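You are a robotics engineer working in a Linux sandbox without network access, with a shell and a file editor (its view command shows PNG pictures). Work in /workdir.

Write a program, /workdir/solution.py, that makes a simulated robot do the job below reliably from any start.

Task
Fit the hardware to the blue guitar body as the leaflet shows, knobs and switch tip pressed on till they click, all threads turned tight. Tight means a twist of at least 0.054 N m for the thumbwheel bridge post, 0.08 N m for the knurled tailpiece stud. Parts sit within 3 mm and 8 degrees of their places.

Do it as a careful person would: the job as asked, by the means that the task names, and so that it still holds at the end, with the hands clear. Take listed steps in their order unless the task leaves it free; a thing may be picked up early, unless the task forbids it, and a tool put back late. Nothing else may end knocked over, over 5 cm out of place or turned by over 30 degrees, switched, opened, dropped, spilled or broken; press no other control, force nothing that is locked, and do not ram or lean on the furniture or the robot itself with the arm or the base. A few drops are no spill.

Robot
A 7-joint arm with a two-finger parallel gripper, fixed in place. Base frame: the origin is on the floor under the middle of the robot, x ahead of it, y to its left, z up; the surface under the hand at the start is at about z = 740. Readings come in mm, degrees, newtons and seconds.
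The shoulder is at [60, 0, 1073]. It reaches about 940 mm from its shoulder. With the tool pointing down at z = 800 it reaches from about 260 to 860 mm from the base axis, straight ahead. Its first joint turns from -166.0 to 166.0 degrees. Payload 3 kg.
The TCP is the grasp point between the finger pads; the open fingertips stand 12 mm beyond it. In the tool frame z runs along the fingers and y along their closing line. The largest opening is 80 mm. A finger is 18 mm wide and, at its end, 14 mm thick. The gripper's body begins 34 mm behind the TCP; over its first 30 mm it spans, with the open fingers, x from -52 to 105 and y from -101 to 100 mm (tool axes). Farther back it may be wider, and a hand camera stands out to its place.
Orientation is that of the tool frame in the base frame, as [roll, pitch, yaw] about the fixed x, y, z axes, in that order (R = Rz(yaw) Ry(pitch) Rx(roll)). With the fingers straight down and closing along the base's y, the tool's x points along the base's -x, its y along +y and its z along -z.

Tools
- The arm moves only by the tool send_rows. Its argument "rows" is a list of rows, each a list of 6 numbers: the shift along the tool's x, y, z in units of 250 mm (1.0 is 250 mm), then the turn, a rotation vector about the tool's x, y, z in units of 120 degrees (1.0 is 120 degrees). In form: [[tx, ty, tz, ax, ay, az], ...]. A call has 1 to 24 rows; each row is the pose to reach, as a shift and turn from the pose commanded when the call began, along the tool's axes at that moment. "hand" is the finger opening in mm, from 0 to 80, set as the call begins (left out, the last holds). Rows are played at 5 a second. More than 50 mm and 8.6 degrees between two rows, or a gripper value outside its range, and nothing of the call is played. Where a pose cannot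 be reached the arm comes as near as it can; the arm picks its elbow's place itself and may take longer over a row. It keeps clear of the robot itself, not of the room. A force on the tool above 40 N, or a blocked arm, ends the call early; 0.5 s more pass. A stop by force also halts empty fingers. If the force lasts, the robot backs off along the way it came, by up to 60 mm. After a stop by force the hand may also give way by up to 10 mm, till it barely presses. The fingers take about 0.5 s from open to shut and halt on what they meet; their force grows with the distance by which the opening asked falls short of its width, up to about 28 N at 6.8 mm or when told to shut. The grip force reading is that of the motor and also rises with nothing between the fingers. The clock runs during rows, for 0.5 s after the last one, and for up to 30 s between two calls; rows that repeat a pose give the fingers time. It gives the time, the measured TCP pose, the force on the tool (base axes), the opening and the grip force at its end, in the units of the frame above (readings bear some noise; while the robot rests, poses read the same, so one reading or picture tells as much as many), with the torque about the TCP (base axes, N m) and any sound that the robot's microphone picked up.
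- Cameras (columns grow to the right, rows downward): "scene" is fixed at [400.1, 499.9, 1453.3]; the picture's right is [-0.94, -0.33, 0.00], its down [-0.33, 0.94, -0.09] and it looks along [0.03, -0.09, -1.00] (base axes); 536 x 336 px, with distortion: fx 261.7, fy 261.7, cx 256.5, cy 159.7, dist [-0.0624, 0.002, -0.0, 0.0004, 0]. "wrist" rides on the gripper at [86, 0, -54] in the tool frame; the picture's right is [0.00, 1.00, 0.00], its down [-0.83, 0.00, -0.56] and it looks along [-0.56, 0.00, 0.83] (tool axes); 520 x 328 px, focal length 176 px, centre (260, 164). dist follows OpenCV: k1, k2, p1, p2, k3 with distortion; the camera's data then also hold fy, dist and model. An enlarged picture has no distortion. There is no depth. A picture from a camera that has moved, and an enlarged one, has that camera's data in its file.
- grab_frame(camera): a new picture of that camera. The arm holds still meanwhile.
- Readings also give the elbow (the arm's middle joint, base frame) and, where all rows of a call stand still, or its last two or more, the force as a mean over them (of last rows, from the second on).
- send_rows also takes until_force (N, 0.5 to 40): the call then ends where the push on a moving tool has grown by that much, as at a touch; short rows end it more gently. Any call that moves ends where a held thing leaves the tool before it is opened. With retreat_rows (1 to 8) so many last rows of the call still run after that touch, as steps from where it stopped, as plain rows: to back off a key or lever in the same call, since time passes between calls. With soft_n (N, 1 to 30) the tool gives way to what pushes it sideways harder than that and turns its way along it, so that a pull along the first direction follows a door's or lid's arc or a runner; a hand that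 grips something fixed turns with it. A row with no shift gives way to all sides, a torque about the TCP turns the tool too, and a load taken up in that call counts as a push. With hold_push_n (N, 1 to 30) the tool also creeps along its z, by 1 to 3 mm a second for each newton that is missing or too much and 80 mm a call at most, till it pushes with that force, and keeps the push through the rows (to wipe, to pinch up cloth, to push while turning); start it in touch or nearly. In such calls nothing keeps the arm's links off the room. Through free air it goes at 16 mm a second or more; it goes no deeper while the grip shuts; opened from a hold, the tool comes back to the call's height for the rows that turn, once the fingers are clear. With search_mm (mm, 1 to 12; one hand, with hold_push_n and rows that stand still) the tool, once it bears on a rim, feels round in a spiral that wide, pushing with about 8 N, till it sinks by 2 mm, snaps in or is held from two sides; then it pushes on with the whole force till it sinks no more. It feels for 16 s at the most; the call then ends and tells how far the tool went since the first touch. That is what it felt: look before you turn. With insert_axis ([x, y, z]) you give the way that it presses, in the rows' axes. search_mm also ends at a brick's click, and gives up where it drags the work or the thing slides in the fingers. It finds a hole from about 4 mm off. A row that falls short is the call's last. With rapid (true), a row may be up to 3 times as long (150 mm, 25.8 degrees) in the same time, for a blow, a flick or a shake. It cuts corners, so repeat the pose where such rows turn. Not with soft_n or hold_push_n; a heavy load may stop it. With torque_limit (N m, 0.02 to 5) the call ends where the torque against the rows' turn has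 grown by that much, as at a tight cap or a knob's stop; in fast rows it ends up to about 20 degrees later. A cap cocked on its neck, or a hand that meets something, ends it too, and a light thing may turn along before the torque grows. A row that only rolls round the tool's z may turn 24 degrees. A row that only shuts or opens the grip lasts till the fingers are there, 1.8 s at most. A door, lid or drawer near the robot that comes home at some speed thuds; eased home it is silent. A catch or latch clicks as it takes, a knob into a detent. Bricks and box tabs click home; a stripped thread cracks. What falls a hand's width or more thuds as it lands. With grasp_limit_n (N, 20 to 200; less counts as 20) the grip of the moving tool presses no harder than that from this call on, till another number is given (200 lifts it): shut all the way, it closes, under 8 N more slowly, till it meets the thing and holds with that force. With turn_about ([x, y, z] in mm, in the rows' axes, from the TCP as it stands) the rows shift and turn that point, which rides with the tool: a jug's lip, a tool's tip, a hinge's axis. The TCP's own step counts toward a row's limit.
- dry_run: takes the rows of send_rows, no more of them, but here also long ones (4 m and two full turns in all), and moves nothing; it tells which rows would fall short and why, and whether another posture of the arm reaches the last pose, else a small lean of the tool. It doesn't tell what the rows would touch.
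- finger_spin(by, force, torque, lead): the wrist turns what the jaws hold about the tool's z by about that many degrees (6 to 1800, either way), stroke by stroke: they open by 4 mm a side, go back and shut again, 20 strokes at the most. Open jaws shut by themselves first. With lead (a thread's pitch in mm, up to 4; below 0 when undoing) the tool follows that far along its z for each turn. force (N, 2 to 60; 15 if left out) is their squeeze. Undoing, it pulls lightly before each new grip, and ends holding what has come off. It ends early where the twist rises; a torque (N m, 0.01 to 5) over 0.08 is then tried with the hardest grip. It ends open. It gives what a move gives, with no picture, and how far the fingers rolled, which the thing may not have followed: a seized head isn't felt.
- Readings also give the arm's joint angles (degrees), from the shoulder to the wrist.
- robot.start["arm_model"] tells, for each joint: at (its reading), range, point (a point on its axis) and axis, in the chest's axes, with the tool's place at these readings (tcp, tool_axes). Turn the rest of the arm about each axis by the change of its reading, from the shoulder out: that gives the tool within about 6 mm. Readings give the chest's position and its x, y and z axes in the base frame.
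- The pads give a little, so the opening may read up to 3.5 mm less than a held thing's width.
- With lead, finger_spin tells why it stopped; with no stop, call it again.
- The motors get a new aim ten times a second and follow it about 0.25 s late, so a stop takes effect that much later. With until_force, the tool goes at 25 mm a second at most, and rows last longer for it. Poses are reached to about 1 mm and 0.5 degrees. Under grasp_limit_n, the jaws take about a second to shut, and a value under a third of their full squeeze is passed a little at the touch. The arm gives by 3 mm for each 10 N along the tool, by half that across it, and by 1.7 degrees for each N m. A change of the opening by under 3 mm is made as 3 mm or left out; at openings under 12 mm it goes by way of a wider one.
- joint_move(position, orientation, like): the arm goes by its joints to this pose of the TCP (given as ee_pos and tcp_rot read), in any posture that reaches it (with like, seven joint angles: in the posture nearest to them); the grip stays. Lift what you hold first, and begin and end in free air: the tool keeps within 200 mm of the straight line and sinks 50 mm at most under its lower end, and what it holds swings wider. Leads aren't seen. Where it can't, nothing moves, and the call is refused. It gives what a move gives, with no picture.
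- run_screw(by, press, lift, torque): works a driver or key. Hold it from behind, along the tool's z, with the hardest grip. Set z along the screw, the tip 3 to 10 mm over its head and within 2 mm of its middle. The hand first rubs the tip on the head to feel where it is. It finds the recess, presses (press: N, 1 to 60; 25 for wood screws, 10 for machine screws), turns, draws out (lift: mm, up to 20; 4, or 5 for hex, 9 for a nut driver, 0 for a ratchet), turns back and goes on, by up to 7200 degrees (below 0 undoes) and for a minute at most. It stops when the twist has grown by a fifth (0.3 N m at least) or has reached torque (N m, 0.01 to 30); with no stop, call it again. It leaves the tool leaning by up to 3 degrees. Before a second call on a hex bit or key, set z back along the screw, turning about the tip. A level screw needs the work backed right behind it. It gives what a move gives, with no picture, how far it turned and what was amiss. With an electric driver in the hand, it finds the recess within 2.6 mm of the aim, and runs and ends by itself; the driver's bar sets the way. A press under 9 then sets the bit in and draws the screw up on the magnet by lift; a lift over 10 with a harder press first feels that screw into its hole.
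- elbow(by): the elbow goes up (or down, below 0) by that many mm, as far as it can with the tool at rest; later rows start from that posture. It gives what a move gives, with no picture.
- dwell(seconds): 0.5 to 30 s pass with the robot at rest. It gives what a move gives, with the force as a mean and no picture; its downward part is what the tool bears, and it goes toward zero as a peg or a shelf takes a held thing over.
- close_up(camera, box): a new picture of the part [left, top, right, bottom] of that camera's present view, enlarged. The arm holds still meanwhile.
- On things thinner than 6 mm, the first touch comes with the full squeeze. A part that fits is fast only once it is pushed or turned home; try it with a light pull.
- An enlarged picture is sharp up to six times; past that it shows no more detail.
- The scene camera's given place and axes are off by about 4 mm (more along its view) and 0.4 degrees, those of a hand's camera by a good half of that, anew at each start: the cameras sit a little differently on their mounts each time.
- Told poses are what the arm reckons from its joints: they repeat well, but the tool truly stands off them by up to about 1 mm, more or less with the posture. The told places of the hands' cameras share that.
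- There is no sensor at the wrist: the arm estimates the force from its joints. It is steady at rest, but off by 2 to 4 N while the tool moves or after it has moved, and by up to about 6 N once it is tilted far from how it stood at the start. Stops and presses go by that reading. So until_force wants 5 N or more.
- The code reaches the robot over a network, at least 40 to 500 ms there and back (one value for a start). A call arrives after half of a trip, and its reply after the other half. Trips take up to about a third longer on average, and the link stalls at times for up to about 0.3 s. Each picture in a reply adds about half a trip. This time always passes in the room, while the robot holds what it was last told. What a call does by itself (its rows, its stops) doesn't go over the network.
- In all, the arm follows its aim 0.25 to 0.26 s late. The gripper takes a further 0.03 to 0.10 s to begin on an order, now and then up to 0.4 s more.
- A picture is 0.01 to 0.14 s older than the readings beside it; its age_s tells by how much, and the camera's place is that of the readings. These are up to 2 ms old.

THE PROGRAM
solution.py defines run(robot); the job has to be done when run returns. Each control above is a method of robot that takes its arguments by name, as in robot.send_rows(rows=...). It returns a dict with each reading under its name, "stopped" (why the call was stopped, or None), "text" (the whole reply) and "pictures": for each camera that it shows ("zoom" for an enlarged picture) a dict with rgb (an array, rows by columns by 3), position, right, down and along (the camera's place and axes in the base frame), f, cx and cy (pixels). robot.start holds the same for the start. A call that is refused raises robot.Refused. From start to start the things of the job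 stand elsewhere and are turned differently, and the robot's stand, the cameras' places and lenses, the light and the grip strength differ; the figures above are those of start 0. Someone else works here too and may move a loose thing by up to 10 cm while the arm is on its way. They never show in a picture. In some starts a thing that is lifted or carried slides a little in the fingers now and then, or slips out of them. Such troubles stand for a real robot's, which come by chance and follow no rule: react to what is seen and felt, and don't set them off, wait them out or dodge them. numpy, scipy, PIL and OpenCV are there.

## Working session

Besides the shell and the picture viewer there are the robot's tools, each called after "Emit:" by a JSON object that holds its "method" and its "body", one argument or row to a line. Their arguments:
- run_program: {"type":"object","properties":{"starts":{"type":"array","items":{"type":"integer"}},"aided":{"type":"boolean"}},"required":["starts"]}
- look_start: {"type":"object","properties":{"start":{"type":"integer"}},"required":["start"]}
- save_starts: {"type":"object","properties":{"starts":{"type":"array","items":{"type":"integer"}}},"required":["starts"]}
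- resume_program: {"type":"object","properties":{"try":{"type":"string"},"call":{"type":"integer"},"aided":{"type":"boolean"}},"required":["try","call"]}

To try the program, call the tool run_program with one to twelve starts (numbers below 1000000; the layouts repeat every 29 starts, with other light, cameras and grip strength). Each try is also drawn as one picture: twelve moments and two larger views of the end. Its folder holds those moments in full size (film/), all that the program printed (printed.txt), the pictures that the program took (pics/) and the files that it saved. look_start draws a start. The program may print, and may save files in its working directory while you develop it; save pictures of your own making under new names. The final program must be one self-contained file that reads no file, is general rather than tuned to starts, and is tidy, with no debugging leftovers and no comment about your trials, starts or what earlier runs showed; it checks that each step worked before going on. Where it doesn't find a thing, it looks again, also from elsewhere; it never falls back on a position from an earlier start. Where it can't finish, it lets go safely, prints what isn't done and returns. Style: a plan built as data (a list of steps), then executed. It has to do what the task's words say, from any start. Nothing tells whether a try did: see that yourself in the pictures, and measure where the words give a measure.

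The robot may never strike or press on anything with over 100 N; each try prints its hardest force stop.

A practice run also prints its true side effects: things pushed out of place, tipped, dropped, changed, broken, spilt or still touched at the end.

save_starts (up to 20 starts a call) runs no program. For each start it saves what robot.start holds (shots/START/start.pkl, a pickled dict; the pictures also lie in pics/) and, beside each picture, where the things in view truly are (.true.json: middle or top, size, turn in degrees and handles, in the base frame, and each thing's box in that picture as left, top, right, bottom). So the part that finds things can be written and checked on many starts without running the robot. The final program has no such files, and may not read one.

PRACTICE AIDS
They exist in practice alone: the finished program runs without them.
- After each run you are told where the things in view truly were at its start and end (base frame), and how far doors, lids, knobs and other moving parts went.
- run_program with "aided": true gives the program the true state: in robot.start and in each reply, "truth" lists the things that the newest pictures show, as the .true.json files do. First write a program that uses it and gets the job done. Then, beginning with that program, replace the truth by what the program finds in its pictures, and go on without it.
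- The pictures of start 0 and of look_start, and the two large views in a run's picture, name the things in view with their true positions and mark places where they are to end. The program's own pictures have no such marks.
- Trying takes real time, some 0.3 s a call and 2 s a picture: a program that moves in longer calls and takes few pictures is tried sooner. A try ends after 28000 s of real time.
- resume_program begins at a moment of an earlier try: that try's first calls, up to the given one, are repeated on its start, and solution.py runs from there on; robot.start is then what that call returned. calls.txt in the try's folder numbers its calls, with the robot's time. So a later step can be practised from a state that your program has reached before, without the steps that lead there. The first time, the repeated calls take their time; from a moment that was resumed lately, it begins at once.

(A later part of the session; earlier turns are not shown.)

View /tmp/o.png

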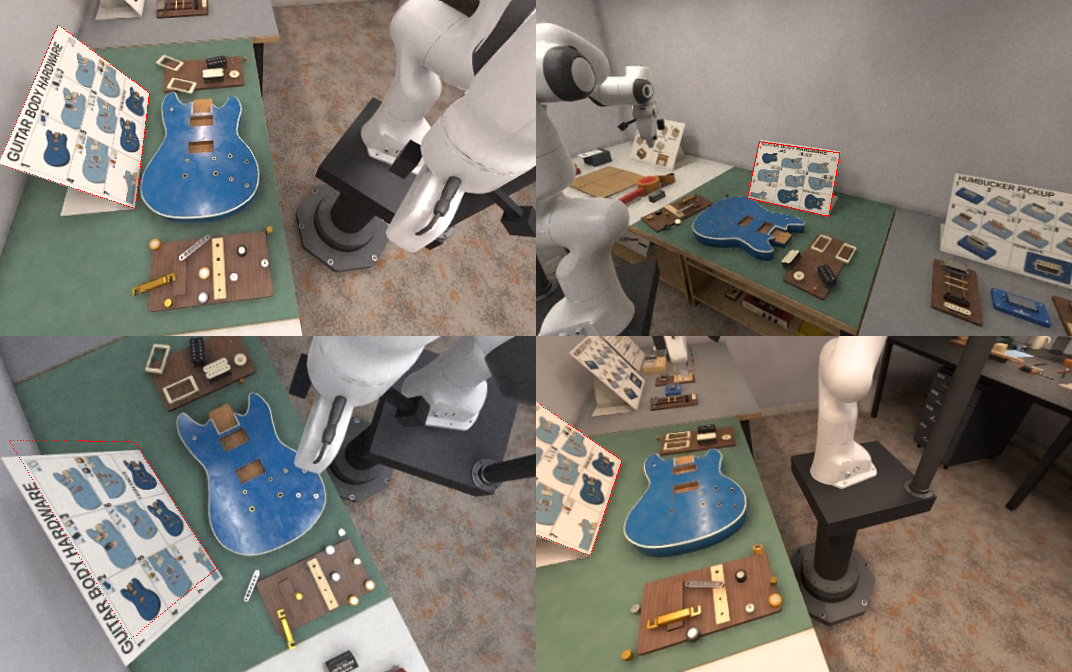

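```bash
cd /workdir; ls; wc -l src/*.py dev/*.py; cat src/10_geometry.py src/20_models.py
```

```text
dev
pics
runs
shots
solution.py
src
start0
  177 src/10_geometry.py
   91 src/20_models.py
  192 src/30_vision.py
  143 src/50_arm.py
   51 dev/ba.py
   26 dev/base0.py
   44 dev/collect.py
   29 dev/devrun.py
   45 dev/exp1.py
   21 dev/exp2.py
   36 dev/exp3.py
   28 dev/exp4.py
   60 dev/expbase.py
   21 dev/lib.py
   14 dev/pio.py
    8 dev/truth.py
  986 total
import itertools

import cv2
import numpy as np
from scipy import ndimage
from scipy.spatial import ConvexHull
from scipy.spatial.transform import Rotation

# ---------------------------------------------------------------------------
# Geometry: poses are 4 x 4 matrices, lengths are mm, angles are degrees.
# ---------------------------------------------------------------------------

X, Y, Z = np.eye(3)


def pose(at=(0, 0, 0), axes=np.eye(3)):
    matrix = np.eye(4)
    matrix[:3, :3], matrix[:3, 3] = axes, at
    return matrix


def shift(x=0.0, y=0.0, z=0.0):
    return pose((x, y, z))


def turn(axis, degrees=1.0):
    return pose(axes=Rotation.from_rotvec(np.asarray(axis, float) * degrees, degrees=True).as_matrix())


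def inverse(matrix):
    return pose(-matrix[:3, :3].T @ matrix[:3, 3], matrix[:3, :3].T)


def apply(matrix, points):
    return np.asarray(points, float) @ matrix[:3, :3].T + matrix[:3, 3]


def rotation_vector(matrix):
    return Rotation.from_matrix(matrix[:3, :3]).as_rotvec(degrees=True)


def unit(vectors):
    return vectors / np.maximum(np.linalg.norm(vectors, axis=-1, keepdims=True), 1e-9)


def angle_between(a, b):
    return float(np.degrees(np.arccos(np.clip(unit(a) @ unit(b), -1, 1))))


def heading(vector):
    return float(np.degrees(np.arctan2(vector[1], vector[0])))


def tilt_of(matrix):
    return angle_between(matrix[:3, 2], Z)


def swing(start, end):
    """The shortest turn that takes one direction to another."""
    axis = np.cross(start, end)
    if np.linalg.norm(axis) < 1e-6:
        axis = np.cross(start, X if abs(start[0]) < 0.9 else Y)
    return turn(unit(axis), angle_between(start, end))


def circle(radius, x=0.0, y=0.0, sides=None, phase=0.0):
    sides = sides or (16 if radius < 4.2 else 32)
    angles = np.radians(phase) + np.arange(sides) * 2 * np.pi / sides
    return np.c_[x + radius * np.cos(angles), y + radius * np.sin(angles)]


def rectangle(width, length, corner=0.0, x=0.0, y=0.0):
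    steps = np.linspace(0, 90, 9 if corner > 4 else 5) if corner else [45]
    return np.array([(x + sx * (width / 2 - corner) + corner * np.cos(np.radians(90 * k + a)),
                      y + sy * (length / 2 - corner) + corner * np.sin(np.radians(90 * k + a)))
                     for k, (sx, sy) in enumerate([(1, 1), (-1, 1), (-1, -1), (1, -1)]) for a in steps])


def level(outline, z):
    return np.c_[outline, np.full(len(outline), float(z))]


def slab(outline, bottom, top):
    return np.vstack([level(outline, bottom), level(outline, top)])


def lathe(*profile, x=0.0, y=0.0):
    """A convex body of revolution from (radius, height) pairs."""
    sides = len(circle(max(radius for radius, _ in profile)))
    return np.vstack([level(circle(radius, x, y, sides), z) for radius, z in profile])


class Solid:
    """A convex piece of one material."""

    def __init__(self, points, material=None):
        self.points, self.material = np.asarray(points, float), material
        self.hull = ConvexHull(self.points)
        self.planes = np.unique(np.round(self.hull.equations, 6), axis=0)
        self.centre = (self.points.min(0) + self.points.max(0)) / 2
        self.radius = np.linalg.norm(self.points - self.centre, axis=1).max()

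    def depth_of(self, points):
        """How far each point lies inside (negative: outside)."""
        return -(points @ self.planes[:, :3].T + self.planes[:, 3]).max(1)

    def hides(self, points, eye, slack=0.15):
        """Which points the piece covers when seen from the eye."""
        rays = eye - points
        near = np.linalg.norm(np.cross(unit(rays), self.centre - points), axis=1) < self.radius
        height = points[near] @ self.planes[:, :3].T + self.planes[:, 3] + slack
        rate = rays[near] @ self.planes[:, :3].T
        crossing = -height / np.where(np.abs(rate) < 1e-9, 1e-9, rate)
        enter = np.where(rate <= -1e-9, crossing, 0).max(1, initial=0)
        leave = np.where(rate > -1e-9, crossing, 1).min(1, initial=1)
        near[near] = enter < leave
        return near


class Shape:
    """Convex solids and flat markings, sampled along their edges and over their faces."""

    def __init__(self, solids, markings=(), spacing=1.37):
        self.solids = [Solid(*solid) for solid in solids]
        self.markings = markings
        segments = [segment for solid in self.solids for segment in self._edges(solid)]
        for outline, normal, _ in markings:
            segments += [(a, b, normal, normal, True) for a, b in zip(outline, np.roll(outline, 1, 0))]
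        samples = []
        for a, b, first, second, sharp in segments:
            length = np.linalg.norm(b - a)
            count = int(np.ceil(length / spacing))
            samples += [(*(a + (b - a) * (k + 0.5) / count), *((b - a) / length), *first, *second,
                         sharp, length / count) for k in range(count)]
        samples = np.array(samples)
        at, first, second = samples[:, :3], samples[:, 6:9], samples[:, 9:12]
        outward, across = 0.1 * unit(first + second), 0.1 * unit(first - second)
        buried = self.contains(at + outward + 2 * across) & self.contains(at + outward - 2 * across)
        seam = ~self.contains(at + outward) & (self.contains(at + across) | self.contains(at - across))
        samples = samples[~buried & ~seam]
        self.at, self.tangent = samples[:, :3], samples[:, 3:6]
        self.first, self.second = samples[:, 6:9], samples[:, 9:12]
        self.sharp, self.length = samples[:, 12] > 0, samples[:, 13]
        self.corners = np.vstack([solid.points for solid in self.solids] + [m[0] for m in markings])
        self.centre = (self.corners.min(0) + self.corners.max(0)) / 2
        self.radius = np.linalg.norm(self.corners - self.centre, axis=1).max()

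    @staticmethod
    def _edges(solid):
        hull, edges = solid.hull, {}
        for face, (corners, neighbours) in enumerate(zip(hull.simplices, hull.neighbors)):
            for k, other in enumerate(neighbours):
                first, second = hull.equations[face, :3], hull.equations[other, :3]
                if face < other and first @ second < 0.9999:
                    a, b = sorted(np.delete(corners, k))
                    if np.linalg.norm(solid.points[a] - solid.points[b]) > 1e-3:
                        edges[a, b] = (solid.points[a], solid.points[b], first, second, first @ second < 0.85)
        return [edges[key] for key in sorted(edges)]

    def contains(self, points):
        inside = np.zeros(len(points), bool)
        for solid in self.solids:
            inside |= solid.depth_of(points) > 0.005
        return inside

    def hides(self, points, eye):
        hidden = np.zeros(len(points), bool)
        for solid in self.solids:
            hidden |= solid.hides(points, eye)
        return hidden

    def visible_edges(self, eye):
        """Indices of the edge samples that show from an eye point in the shape's frame."""
        rays = eye - self.at
        first, second = (rays * self.first).sum(1) > 0, (rays * self.second).sum(1) > 0
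        chosen = np.flatnonzero((first != second) | (self.sharp & first))
        return chosen[~self.hides(self.at[chosen], eye)]


# ---------------------------------------------------------------------------
# What the things look like. A part's frame has z up and its origin under its middle.
# ---------------------------------------------------------------------------

def humbucker(colour):
    solids = [(slab(rectangle(38, 70, 2), 0, 10), "chrome"), (slab(rectangle(37.5, 69.5, 5), 10, 25.5), "black")]
    solids += [(slab(rectangle(18.8, 69.6, 9.39, x=x), 25.5, 27.3), colour) for x in (-9.5, 9.5)]
    poles = [(level(circle(2.2, x, 10.2 * k - 25.5), 27.6), Z, "chrome") for x in (-9.5, 9.5) for k in range(6)]
    return Shape(solids, poles)


def pickup_ring():
    rim = rectangle(49, 91, 2.5)
    solids = []
    for side in (1, -1):
        end = np.vstack([rim[rim[:, 1] * side > 0], [[24.5, 36.2 * side], [-24.5, 36.2 * side]]])
        solids += [(slab(end, 0, 7), "cream"), (slab(rectangle(4.5, 72.4, x=22.25 * side), 0, 7), "cream")]
    return Shape(solids)


def bridge_post():
    return Shape([(lathe((1.6, 0), (2.4, 2), (2.4, 8)), "chrome"), (lathe((8.35, 8), (8.35, 12)), "chrome"),
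                  (lathe((2, 12), (2, 23), (1.05, 24.1)), "chrome")])


def tailpiece_stud():
    return Shape([(lathe((3.05, 0), (3.95, 2.5), (3.95, 9)), "gold"), (lathe((7.3, 9), (7.3, 10.3)), "gold"),
                  (lathe((3.6, 10.3), (3.6, 17.4)), "gold"), (lathe((7.4, 17.4), (7.4, 23.4)), "gold")])


def bridge():
    saddles = [(np.vstack([level(rectangle(8.6, 8, y=y), 9), level(rectangle(0.6, 8, y=y), 12.6)]), "chrome")
               for y in 10.35 * np.arange(6) - 25.9]
    holes = [(level(circle(2.5, 0, y), 9), Z, None) for y in (-37, 37)]
    return Shape([(slab(rectangle(14, 88, 6.99), 0, 9), "chrome"), *saddles], holes)


def tailpiece():
    """The slots open towards +x."""
    bar = np.vstack([slab(rectangle(17.7, 63.4), 0, 8), level(rectangle(16.6, 63), 10), level(rectangle(14, 62), 11.4),
                     level(rectangle(10, 60), 12)])
    hook = ([(-8.9, 31.7), (8.9, 31.7), (8.9, 35.3), (5.7, 36.8), (-8.9, 36.8)],
            [(-8.9, 36.8), (-4.6, 36.8), (-4.6, 45.1), (-8.9, 45.1)],
            [(-8.9, 45.1), (5.7, 45.1), (8.9, 46.6), (8.9, 50.5), (-6.2, 50.5), (-8.9, 47.5)])
    return Shape([(bar, "gold")] + [(slab(np.array(piece) * (1, side), 0, 5.3), "gold") for piece in hook for side in (1, -1)])


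def knob(colour):
    return Shape([(lathe((12.4, 0), (12.4, 13), (11.7, 14)), colour)], [(level(circle(8.1), 14.2), Z, "chrome")])


def switch_washer():
    return Shape([(lathe((16.9, 0), (16.9, 1.6)), "cream")], [(level(circle(6.3), 1.6), Z, None)])


def switch_tip():
    return Shape([(lathe((4.9, 0), (5.05, 13), (4.05, 16.1), (0.5, 17)), "orange")])


def fingers(opening):
    """Both fingers in the tool's frame."""
    def bar(*sections):
        return np.array([(side * half, y + opening / 2, z) for half, inner, outer, z in sections
                         for side in (1, -1) for y in (inner, outer)])
    pieces = [(bar((6.2, 0.01, 8.6, 12), (8.7, 0.01, 8.55, 9.9), (8.8, 0.01, 8, -5.3)), "black"),
              (bar((6.2, 8.62, 13.3, 12), (8.7, 8.57, 13.35, 9.9), (8.8, 8.02, 13.4, -5.3)), "chrome"),
              (bar((8.6, 6.95, 14.6, -5.32), (10.7, 16.25, 24, -22.5)), "chrome"),
              (bar((10.7, 16.25, 24, -22.52), (10.7, 16.25, 24.2, -34)), "chrome")]
    return Shape([(points * (1, side, 1), material) for points, material in pieces for side in (1, -1)])


# The guitar's frame lies in its top face, with x towards the neck.
BRIDGE_CAVITY, NECK_CAVITY = (-6.5, 0), (88.5, 0)
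POST_BUSHINGS, STUD_BUSHINGS = ((-48.5, 37), (-48.5, -37)), ((-96.5, 41), (-96.5, -41))
VOLUME_SHAFTS, TONE_SHAFTS = ((-46.5, -82), (-68.6, -126)), ((-118.5, -82), (-140.6, -122))
SWITCH = (138.5, 92)


def guitar_top():
    markings = [(level(rectangle(40, 72, x=x), 0), Z, None) for x, _ in (BRIDGE_CAVITY, NECK_CAVITY)]
    for bushings, radii in ((POST_BUSHINGS, (2.45, 5.0)), (STUD_BUSHINGS, (3.9, 6.6))):
        markings += [(level(circle(radius, *at), 0.1), Z, None) for at in bushings for radius in radii]
    solids = []
    for x, y in VOLUME_SHAFTS + TONE_SHAFTS:
        solids += [(slab(circle(6.7, x, y, 6), 0, 2), "chrome"), (lathe((2.8, 2), (2.8, 11.2), (2, 12), x=x, y=y), "gold")]
    x, y = SWITCH
    solids += [(lathe((5.9, 0), (5.9, 3.5), (4.85, 5), x=x, y=y), "chrome"),
               (lathe((1.95, 5), (1.95, 17), (1.2, 18), x=x, y=y), "chrome")]
    return Shape(solids, markings)
```

```bash
cd /workdir; cat src/30_vision.py src/50_arm.py
```

```text
# ---------------------------------------------------------------------------
# Pictures, and fitting shapes to their edges.
# ---------------------------------------------------------------------------

class View:
    """A picture with its camera, and the things that may stand in the line of sight."""

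    def __init__(self, picture, correction=np.eye(4), screens=()):
        self.rgb = picture["rgb"]
        self.smooth = cv2.GaussianBlur(self.rgb.astype(np.float32), (0, 0), 0.8)
        axes = Rotation.from_matrix(np.c_[picture["right"], picture["down"], picture["along"]]).as_matrix()
        self.told = pose(picture["position"], axes)
        self.camera = self.told @ correction
        self.focal = picture["f"]
        self.middle = np.array([picture["cx"], picture["cy"]]) - 0.5
        self.size = np.array(self.rgb.shape[1::-1])
        self.screens = list(screens)

    @property
    def eye(self):
        return self.camera[:3, 3]

    def project(self, points):
        local = (points - self.eye) @ self.camera[:3, :3]
        depth = np.maximum(local[..., 2], 1.0)
        return self.middle + self.focal * local[..., :2] / depth[..., None], depth

    def rays(self, pixels):
        flat = (np.asarray(pixels, float) - self.middle) / self.focal
        return np.concatenate([flat, np.ones_like(flat[..., :1])], -1) @ self.camera[:3, :3].T

    def on_level(self, pixels, z):
        rays = self.rays(pixels)
        return self.eye + rays * ((z - self.eye[2]) / np.minimum(rays[..., 2:], -1e-3))

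    def inside(self, pixels, margin=2):
        return ((pixels > margin) & (pixels < self.size - 1 - margin)).all(-1)

    def unscreened(self, points, screens=()):
        clear = np.ones(len(points), bool)
        for shape, place in [*self.screens, *screens]:
            back = inverse(place)
            clear &= ~shape.hides(apply(back, points), apply(back, self.eye))
        return clear

    def outline(self, shape, place, screens=()):
        """The shape's visible edge samples: indices, pixels, normals and pixels per mm."""
        chosen = shape.visible_edges(apply(inverse(place), self.eye))
        points = apply(place, shape.at[chosen])
        pixels, depth = self.project(points)
        along = self.project(points + 0.1 * shape.tangent[chosen] @ place[:3, :3].T)[0] - pixels
        scale = self.focal / depth
        keep = self.inside(pixels) & (np.linalg.norm(along, axis=1) > 0.02 * scale)
        keep[keep] = self.unscreened(points[keep], screens)
        return chosen[keep], pixels[keep], unit(along[keep]) @ [[0, 1], [-1, 0]], scale[keep]

    def contrast(self, pixels, normals, reach):
        """How strongly the colour steps across each sample, at every pixel within reach."""
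        steps = np.arange(-reach - 1, reach + 2)[:, None]
        line = pixels[:, None] + steps * normals[:, None]
        side = (normals @ [[0, 1], [-1, 0]])[:, None]
        left, centre, right = (
            cv2.remap(self.smooth, (line + k * side).astype(np.float32), None, cv2.INTER_LINEAR,
                      borderMode=cv2.BORDER_REPLICATE) for k in (-1.5, 0, 1.5))
        colour = (left + centre + right) / 3
        across = np.linalg.norm(colour[:, 2:] - colour[:, :-2], axis=2) / 2
        lengthwise = np.linalg.norm(right - left, axis=2)[:, 1:-1] / 3
        return np.maximum(across - lengthwise, 0) / (colour.mean((1, 2))[:, None] + 40)

    def match(self, shape, place, reach, screens=()):
        """Pairs the shape's edge samples with picture edges up to reach mm away."""
        chosen, pixels, normals, scale = self.outline(shape, place, screens)
        if not len(chosen):
            return chosen, pixels, normals, scale, np.zeros(0)
        span = int(np.clip(np.ceil(reach * np.median(scale)), 2, 40)) + 1
        contrast = self.contrast(pixels, normals, span)
        before, middle, after = contrast[:, :-2], contrast[:, 1:-1], contrast[:, 2:]
        offsets = np.arange(1 - span, span)
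        strength = middle ** 2 / (middle ** 2 + EDGE_CONTRAST ** 2) * ((middle >= before) & (middle >= after))
        best = (strength * np.sqrt(middle) * np.exp(-1.5 * (offsets / span) ** 2)).argmax(1)
        pick = np.arange(len(best)), best
        bend = np.maximum(2 * middle[pick] - before[pick] - after[pick], 1e-9)
        found = offsets[best] + np.clip((after[pick] - before[pick]) / (2 * bend), -0.5, 0.5)
        return chosen, pixels + found[:, None] * normals, normals, scale, strength[pick] * shape.length[chosen]

    def misfit(self, points, found, normals, scale):
        """Distances (mm) from projected points to their matched edges, and gradients by the points."""
        pixels, depth = self.project(points)
        slope = np.c_[normals, -(normals * (pixels - self.middle)).sum(1) / self.focal]
        gradient = slope @ self.camera[:3, :3].T * (self.focal / depth / scale)[:, None]
        return ((pixels - found) * normals).sum(1) / scale, gradient


EDGE_CONTRAST = 0.04


def nudge(place, step, pivot):
    """Shifts a pose by step[:3] and turns it by the rotation vector step[3:] about a pivot."""
    return pose(pivot + step[:3]) @ turn(step[3:]) @ pose(-pivot) @ place


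def fit(shape, place, views, reaches=(2.0, 1.5, 1.0, 0.7, 0.5, 0.4), give=(30, 30, 30, 30, 30, 30), screens=()):
    """Moves a shape onto its edges in the views; give is how freely it shifts and turns (base axes)."""
    start, stiffness = place, np.diag(0.2 / np.square(give))
    for reach in reaches:
        matches = [(view, view.match(shape, place, reach, screens)) for view in views]
        for _ in range(3):
            pivot = apply(place, shape.centre)
            moved = np.r_[pivot - apply(start, shape.centre), rotation_vector(place @ inverse(start))]
            normal, pull = stiffness.copy(), stiffness @ moved
            for view, (chosen, found, normals, scale, weight) in matches:
                points = apply(place, shape.at[chosen])
                error, gradient = view.misfit(points, found, normals, scale)
                rows = np.c_[gradient, np.radians(np.cross(points - pivot, gradient))]
                weight = weight / (1 + (error / np.maximum(0.5 * reach, 0.7 / scale)) ** 2) ** 2
                normal += rows.T @ (rows * weight[:, None])
                pull += rows.T @ (weight * error)
            place = nudge(place, -np.linalg.solve(normal, pull), pivot)
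    return place


def edge_support(shape, place, views, screens=(), slack=0.3):
    """The length of the shape's visible edges that the views bear out, and their whole length."""
    borne = whole = 0.0
    for view in views:
        chosen, found, normals, scale, weight = view.match(shape, place, slack, screens)
        error = view.misfit(apply(place, shape.at[chosen]), found, normals, scale)[0]
        borne += (weight * np.exp(-0.5 * (error / np.maximum(slack, 0.8 / scale)) ** 2)).sum()
        whole += shape.length[chosen].sum()
    return borne, whole


class EdgeMap:
    """A view's edges by direction, widened so that roughly placed shapes can be scored on them."""

    DIRECTIONS = 8

    def __init__(self, view, near, grain):
        self.view = view
        scale = view.focal / view.project(near)[1]
        size = np.round(view.size * min(1.0, 3.0 / grain / scale)).astype(int)
        image = cv2.GaussianBlur(cv2.resize(view.rgb.astype(np.float32), size, interpolation=cv2.INTER_AREA), (0, 0), 0.8)
        dx, dy = (cv2.Sobel(image, cv2.CV_32F, *order, scale=1 / 8) for order in ((1, 0), (0, 1)))
        xx, xy, yy = (dx * dx).sum(2), (dx * dy).sum(2), (dy * dy).sum(2)
        brightness = cv2.blur(image.mean(2), (5, 5)) + 40
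        self.size = np.round(view.size * min(1.0, 1.5 / grain / scale)).astype(int)
        layers = []
        for angle in np.arange(self.DIRECTIONS) * np.pi / self.DIRECTIONS:
            c, s = np.float32(np.cos(angle)), np.float32(np.sin(angle))
            across = np.maximum(c * c * xx + 2 * c * s * xy + s * s * yy, 0)
            contrast = np.maximum(np.sqrt(across) - 1.5 * np.sqrt(np.maximum(xx + yy - across, 0)), 0) / brightness
            layer = contrast ** 2 / (contrast ** 2 + EDGE_CONTRAST ** 2) * (across / (xx + yy + 1e-6))
            layer = cv2.resize(cv2.dilate(layer, np.ones((3, 3))), self.size, interpolation=cv2.INTER_AREA)
            layers.append(cv2.GaussianBlur(layer, (0, 0), 0.6) - 0.3)
        self.layers = np.array(layers)

    def cells(self, pixels):
        return (pixels + 0.5) * self.size / self.view.size - 0.5

    def scores(self, shape, place, offsets):
        """The shape's score at each offset from a place."""
        chosen, pixels, normals, _ = self.view.outline(shape, place)
        layers = np.round(np.arctan2(normals[:, 1], normals[:, 0]) * self.DIRECTIONS / np.pi).astype(int) % self.DIRECTIONS
        weights = shape.length[chosen]
        centre = apply(place, shape.centre)
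        moves = self.cells(self.view.project(centre + offsets)[0]) - self.cells(self.view.project(centre)[0])
        low, high = np.floor(moves.min(0)).astype(int), np.ceil(moves.max(0)).astype(int) + 1
        pad = int(max(np.abs(low).max(), np.abs(high).max())) + 1
        if getattr(self, "pad", -1) < pad:
            self.pad, self.padded = pad, np.pad(self.layers, ((0, 0), (pad, pad), (pad, pad)))
        windows = np.lib.stride_tricks.sliding_window_view(self.padded, (high - low)[::-1], (1, 2))
        column, row = (np.round(self.cells(pixels)).astype(int) + low + self.pad).T
        total = np.tensordot(weights.astype(np.float32), windows[layers, row, column], 1)
        return ndimage.map_coordinates(total, (moves - low).T[::-1], order=1, mode="nearest")


def lattice(reach, step):
    """Offsets out to the given reach along each axis."""
    axes = [np.arange(-np.floor(r / step), np.floor(r / step) + 1) * step for r in reach]
    return np.stack(np.meshgrid(*axes, indexing="ij"), -1).reshape(-1, 3)


def search(shape, places, views, offsets, grain=1.0, keep=1):
    """The best few of the places, each at its best offset."""
    maps = [EdgeMap(view, apply(places[0], shape.centre), grain) for view in views]
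    found = []
    for place in places:
        scores = sum(edges.scores(shape, place, offsets) for edges in maps)
        found.append((scores.max(), pose(offsets[scores.argmax()]) @ place))
    return [place for _, place in sorted(found, key=lambda pair: -pair[0])[:keep]]


# ---------------------------------------------------------------------------
# The arm and its hand camera.
# ---------------------------------------------------------------------------

class Trouble(Exception):
    """A step did not go as it should."""


def upright(yaw, pitch=0.0):
    """The tool pointing down with its camera side towards yaw; a positive pitch raises the camera."""
    return turn(Z, yaw) @ turn(X, 180) @ turn(Y, pitch)


class Kinematics:
    """The arm's joints, from the model that the robot gives."""

    def __init__(self, start):
        model = start["arm_model"]
        chest = pose(start["chest position"], np.transpose(start["chest axes"]))
        self.rest = np.array(model["at"], float)
        self.low, self.high = np.transpose(model["range"])
        self.points, self.axes = apply(chest, model["point"]), unit(np.array(model["axis"]) @ chest[:3, :3].T)
        self.tool = chest @ pose(model["tcp"], Rotation.from_matrix(np.transpose(model["tool_axes"])).as_matrix())

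    def forward(self, joints):
        """The tool's pose, and a point and the direction of each joint's axis."""
        turns = Rotation.from_rotvec(self.axes * (joints - self.rest)[:, None], degrees=True).as_matrix()
        chain, points, axes = np.eye(4), np.empty((7, 3)), np.empty((7, 3))
        for k, (point, axis, rotation) in enumerate(zip(self.points, self.axes, turns)):
            points[k], axes[k] = apply(chain, point), chain[:3, :3] @ axis
            chain = chain @ pose(point - rotation @ point, rotation)
        return chain @ self.tool, points, axes

    def solve(self, target, joints, tidy=0.0, margin=4.0):
        """Joint angles for a tool pose, starting from the given ones; tidy pulls the elbow upright."""
        low, high = self.low + margin, self.high - margin
        joints = np.clip(np.array(joints, float), low, high)
        for step in range(60):
            tool, points, axes = self.forward(joints)
            error = np.r_[target[:3, 3] - tool[:3, 3], 4 * rotation_vector(target @ inverse(tool))]
            settling = tidy and step < 25
            if np.linalg.norm(error) < 0.5 and not settling:
                return joints
            jacobian = np.vstack([np.radians(np.cross(axes, tool[:3, 3] - points)).T, 4 * axes.T])
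            room = np.minimum(joints - low, high - joints)
            outward = (joints - (low + high) / 2) * (jacobian.T @ error) > 0
            free = np.where((room < 1e-6) & outward, 1e-3, 1.0)
            solver = (jacobian * free).T @ np.linalg.inv((jacobian * free) @ jacobian.T + 0.05 * np.eye(6))
            change = solver @ error
            if settling:
                wish = np.sign((low + high) / 2 - joints) * 0.5 * np.maximum(22 - room, 0)
                wish[2] -= tidy * joints[2]
                change += wish - solver @ (jacobian @ wish)
            joints = np.clip(joints + change * min(1.0, 25 / np.abs(change).max()), low, high)
        return None

    def postures(self, target):
        """Ways to hold the tool at a pose with the elbow up."""
        wrist = target[:3, 3] - 207 * target[:3, 2] - self.points[0]
        if np.linalg.norm(wrist) > 820:
            return
        facing = heading(wrist)
        roll = facing - heading((swing(target[:3, 2], -Z) @ target)[:3, 0]) + 180
        steep = angle_between(target[:3, 2], -Z) > 30
        for twist in (0, 80, -80) if steep else (0,):
            last = (roll - twist / 2 - self.low[6] + 16) % 360 + self.low[6] - 16
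            joints = self.solve(target, [facing, 25, 0, 105, twist, 50, last], tidy=0.5)
            if joints is not None and abs(joints[2]) < 60 and abs(joints[0] - facing) < 70:
                yield joints


class Arm:
    """Moves the tool along straight paths and takes pictures."""

    def __init__(self, robot):
        self.robot, self.reading = robot, robot.start
        self.lens = View(robot.start["pictures"]["wrist"])
        self.mount = inverse(self.tool) @ self.lens.told
        self.correction = np.eye(4)
        self.kinematics = Kinematics(robot.start)

    @property
    def joints(self):
        return np.array(self.reading["joint angles"])

    @property
    def tool(self):
        return pose(self.reading["ee_pos"],
                    Rotation.from_euler("xyz", self.reading["tcp_rot"], degrees=True).as_matrix())

    @property
    def width(self):
        return self.reading["width"]

    @property
    def force(self):
        return np.array(self.reading["contact_force"])

    def call(self, control, **arguments):
        self.reading = getattr(self.robot, control)(**arguments)
        return self.reading

    def rows(self, poses):
        steps = [inverse(self.tool) @ target for target in poses]
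        return [[*map(float, step[:3, 3] / 250), *map(float, rotation_vector(step) / 120)] for step in steps]

    @staticmethod
    def line(start, end, stride=45.0, sweep=8.0):
        """Evenly spaced poses from start (left out) to end."""
        offset, rotation = end[:3, 3] - start[:3, 3], rotation_vector(inverse(start) @ end)
        count = int(max(1, np.ceil(np.linalg.norm(offset) / stride), np.ceil(np.linalg.norm(rotation) / sweep)))
        return [pose(offset * k / count) @ start @ turn(rotation, k / count) for k in range(1, count + 1)]

    def follow(self, poses, **options):
        for first in range(0, len(poses), 24):
            if self.call("send_rows", rows=self.rows(poses[first:first + 24]), **options)["stopped"]:
                break
        return self.reading

    def slide(self, target, stride=45.0, **options):
        return self.follow(self.line(self.tool, target, stride), **options)

    def swing_to(self, target, joints):
        angles = Rotation.from_matrix(target[:3, :3]).as_euler("xyz", degrees=True)
        return self.call("joint_move", position=target[:3, 3].tolist(), orientation=angles.tolist(),
                         like=joints.tolist())

    def open(self, width):
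        return self.call("send_rows", rows=[[0.0] * 6], hand=float(width))

    def picture(self, points=None, screens=()):
        """A hand camera picture, enlarged round the given points."""
        if points is None:
            return View(self.robot.grab_frame(camera="wrist")["pictures"]["wrist"], self.correction, screens)
        self.lens.camera = self.tool @ self.mount @ self.correction
        pixels = np.clip(self.lens.project(np.asarray(points, float))[0], 0, self.lens.size)
        share = np.clip((np.ptp(pixels, axis=0) / self.lens.size).max(), 1 / 6, 0.98)
        half = share * self.lens.size / 2
        middle = np.clip((pixels.min(0) + pixels.max(0)) / 2, half, self.lens.size - half)
        box = [int(round(v)) for v in (*(middle - half), *(middle + half))]
        return View(self.robot.close_up(camera="wrist", box=box)["pictures"]["zoom"], self.correction, screens)
```

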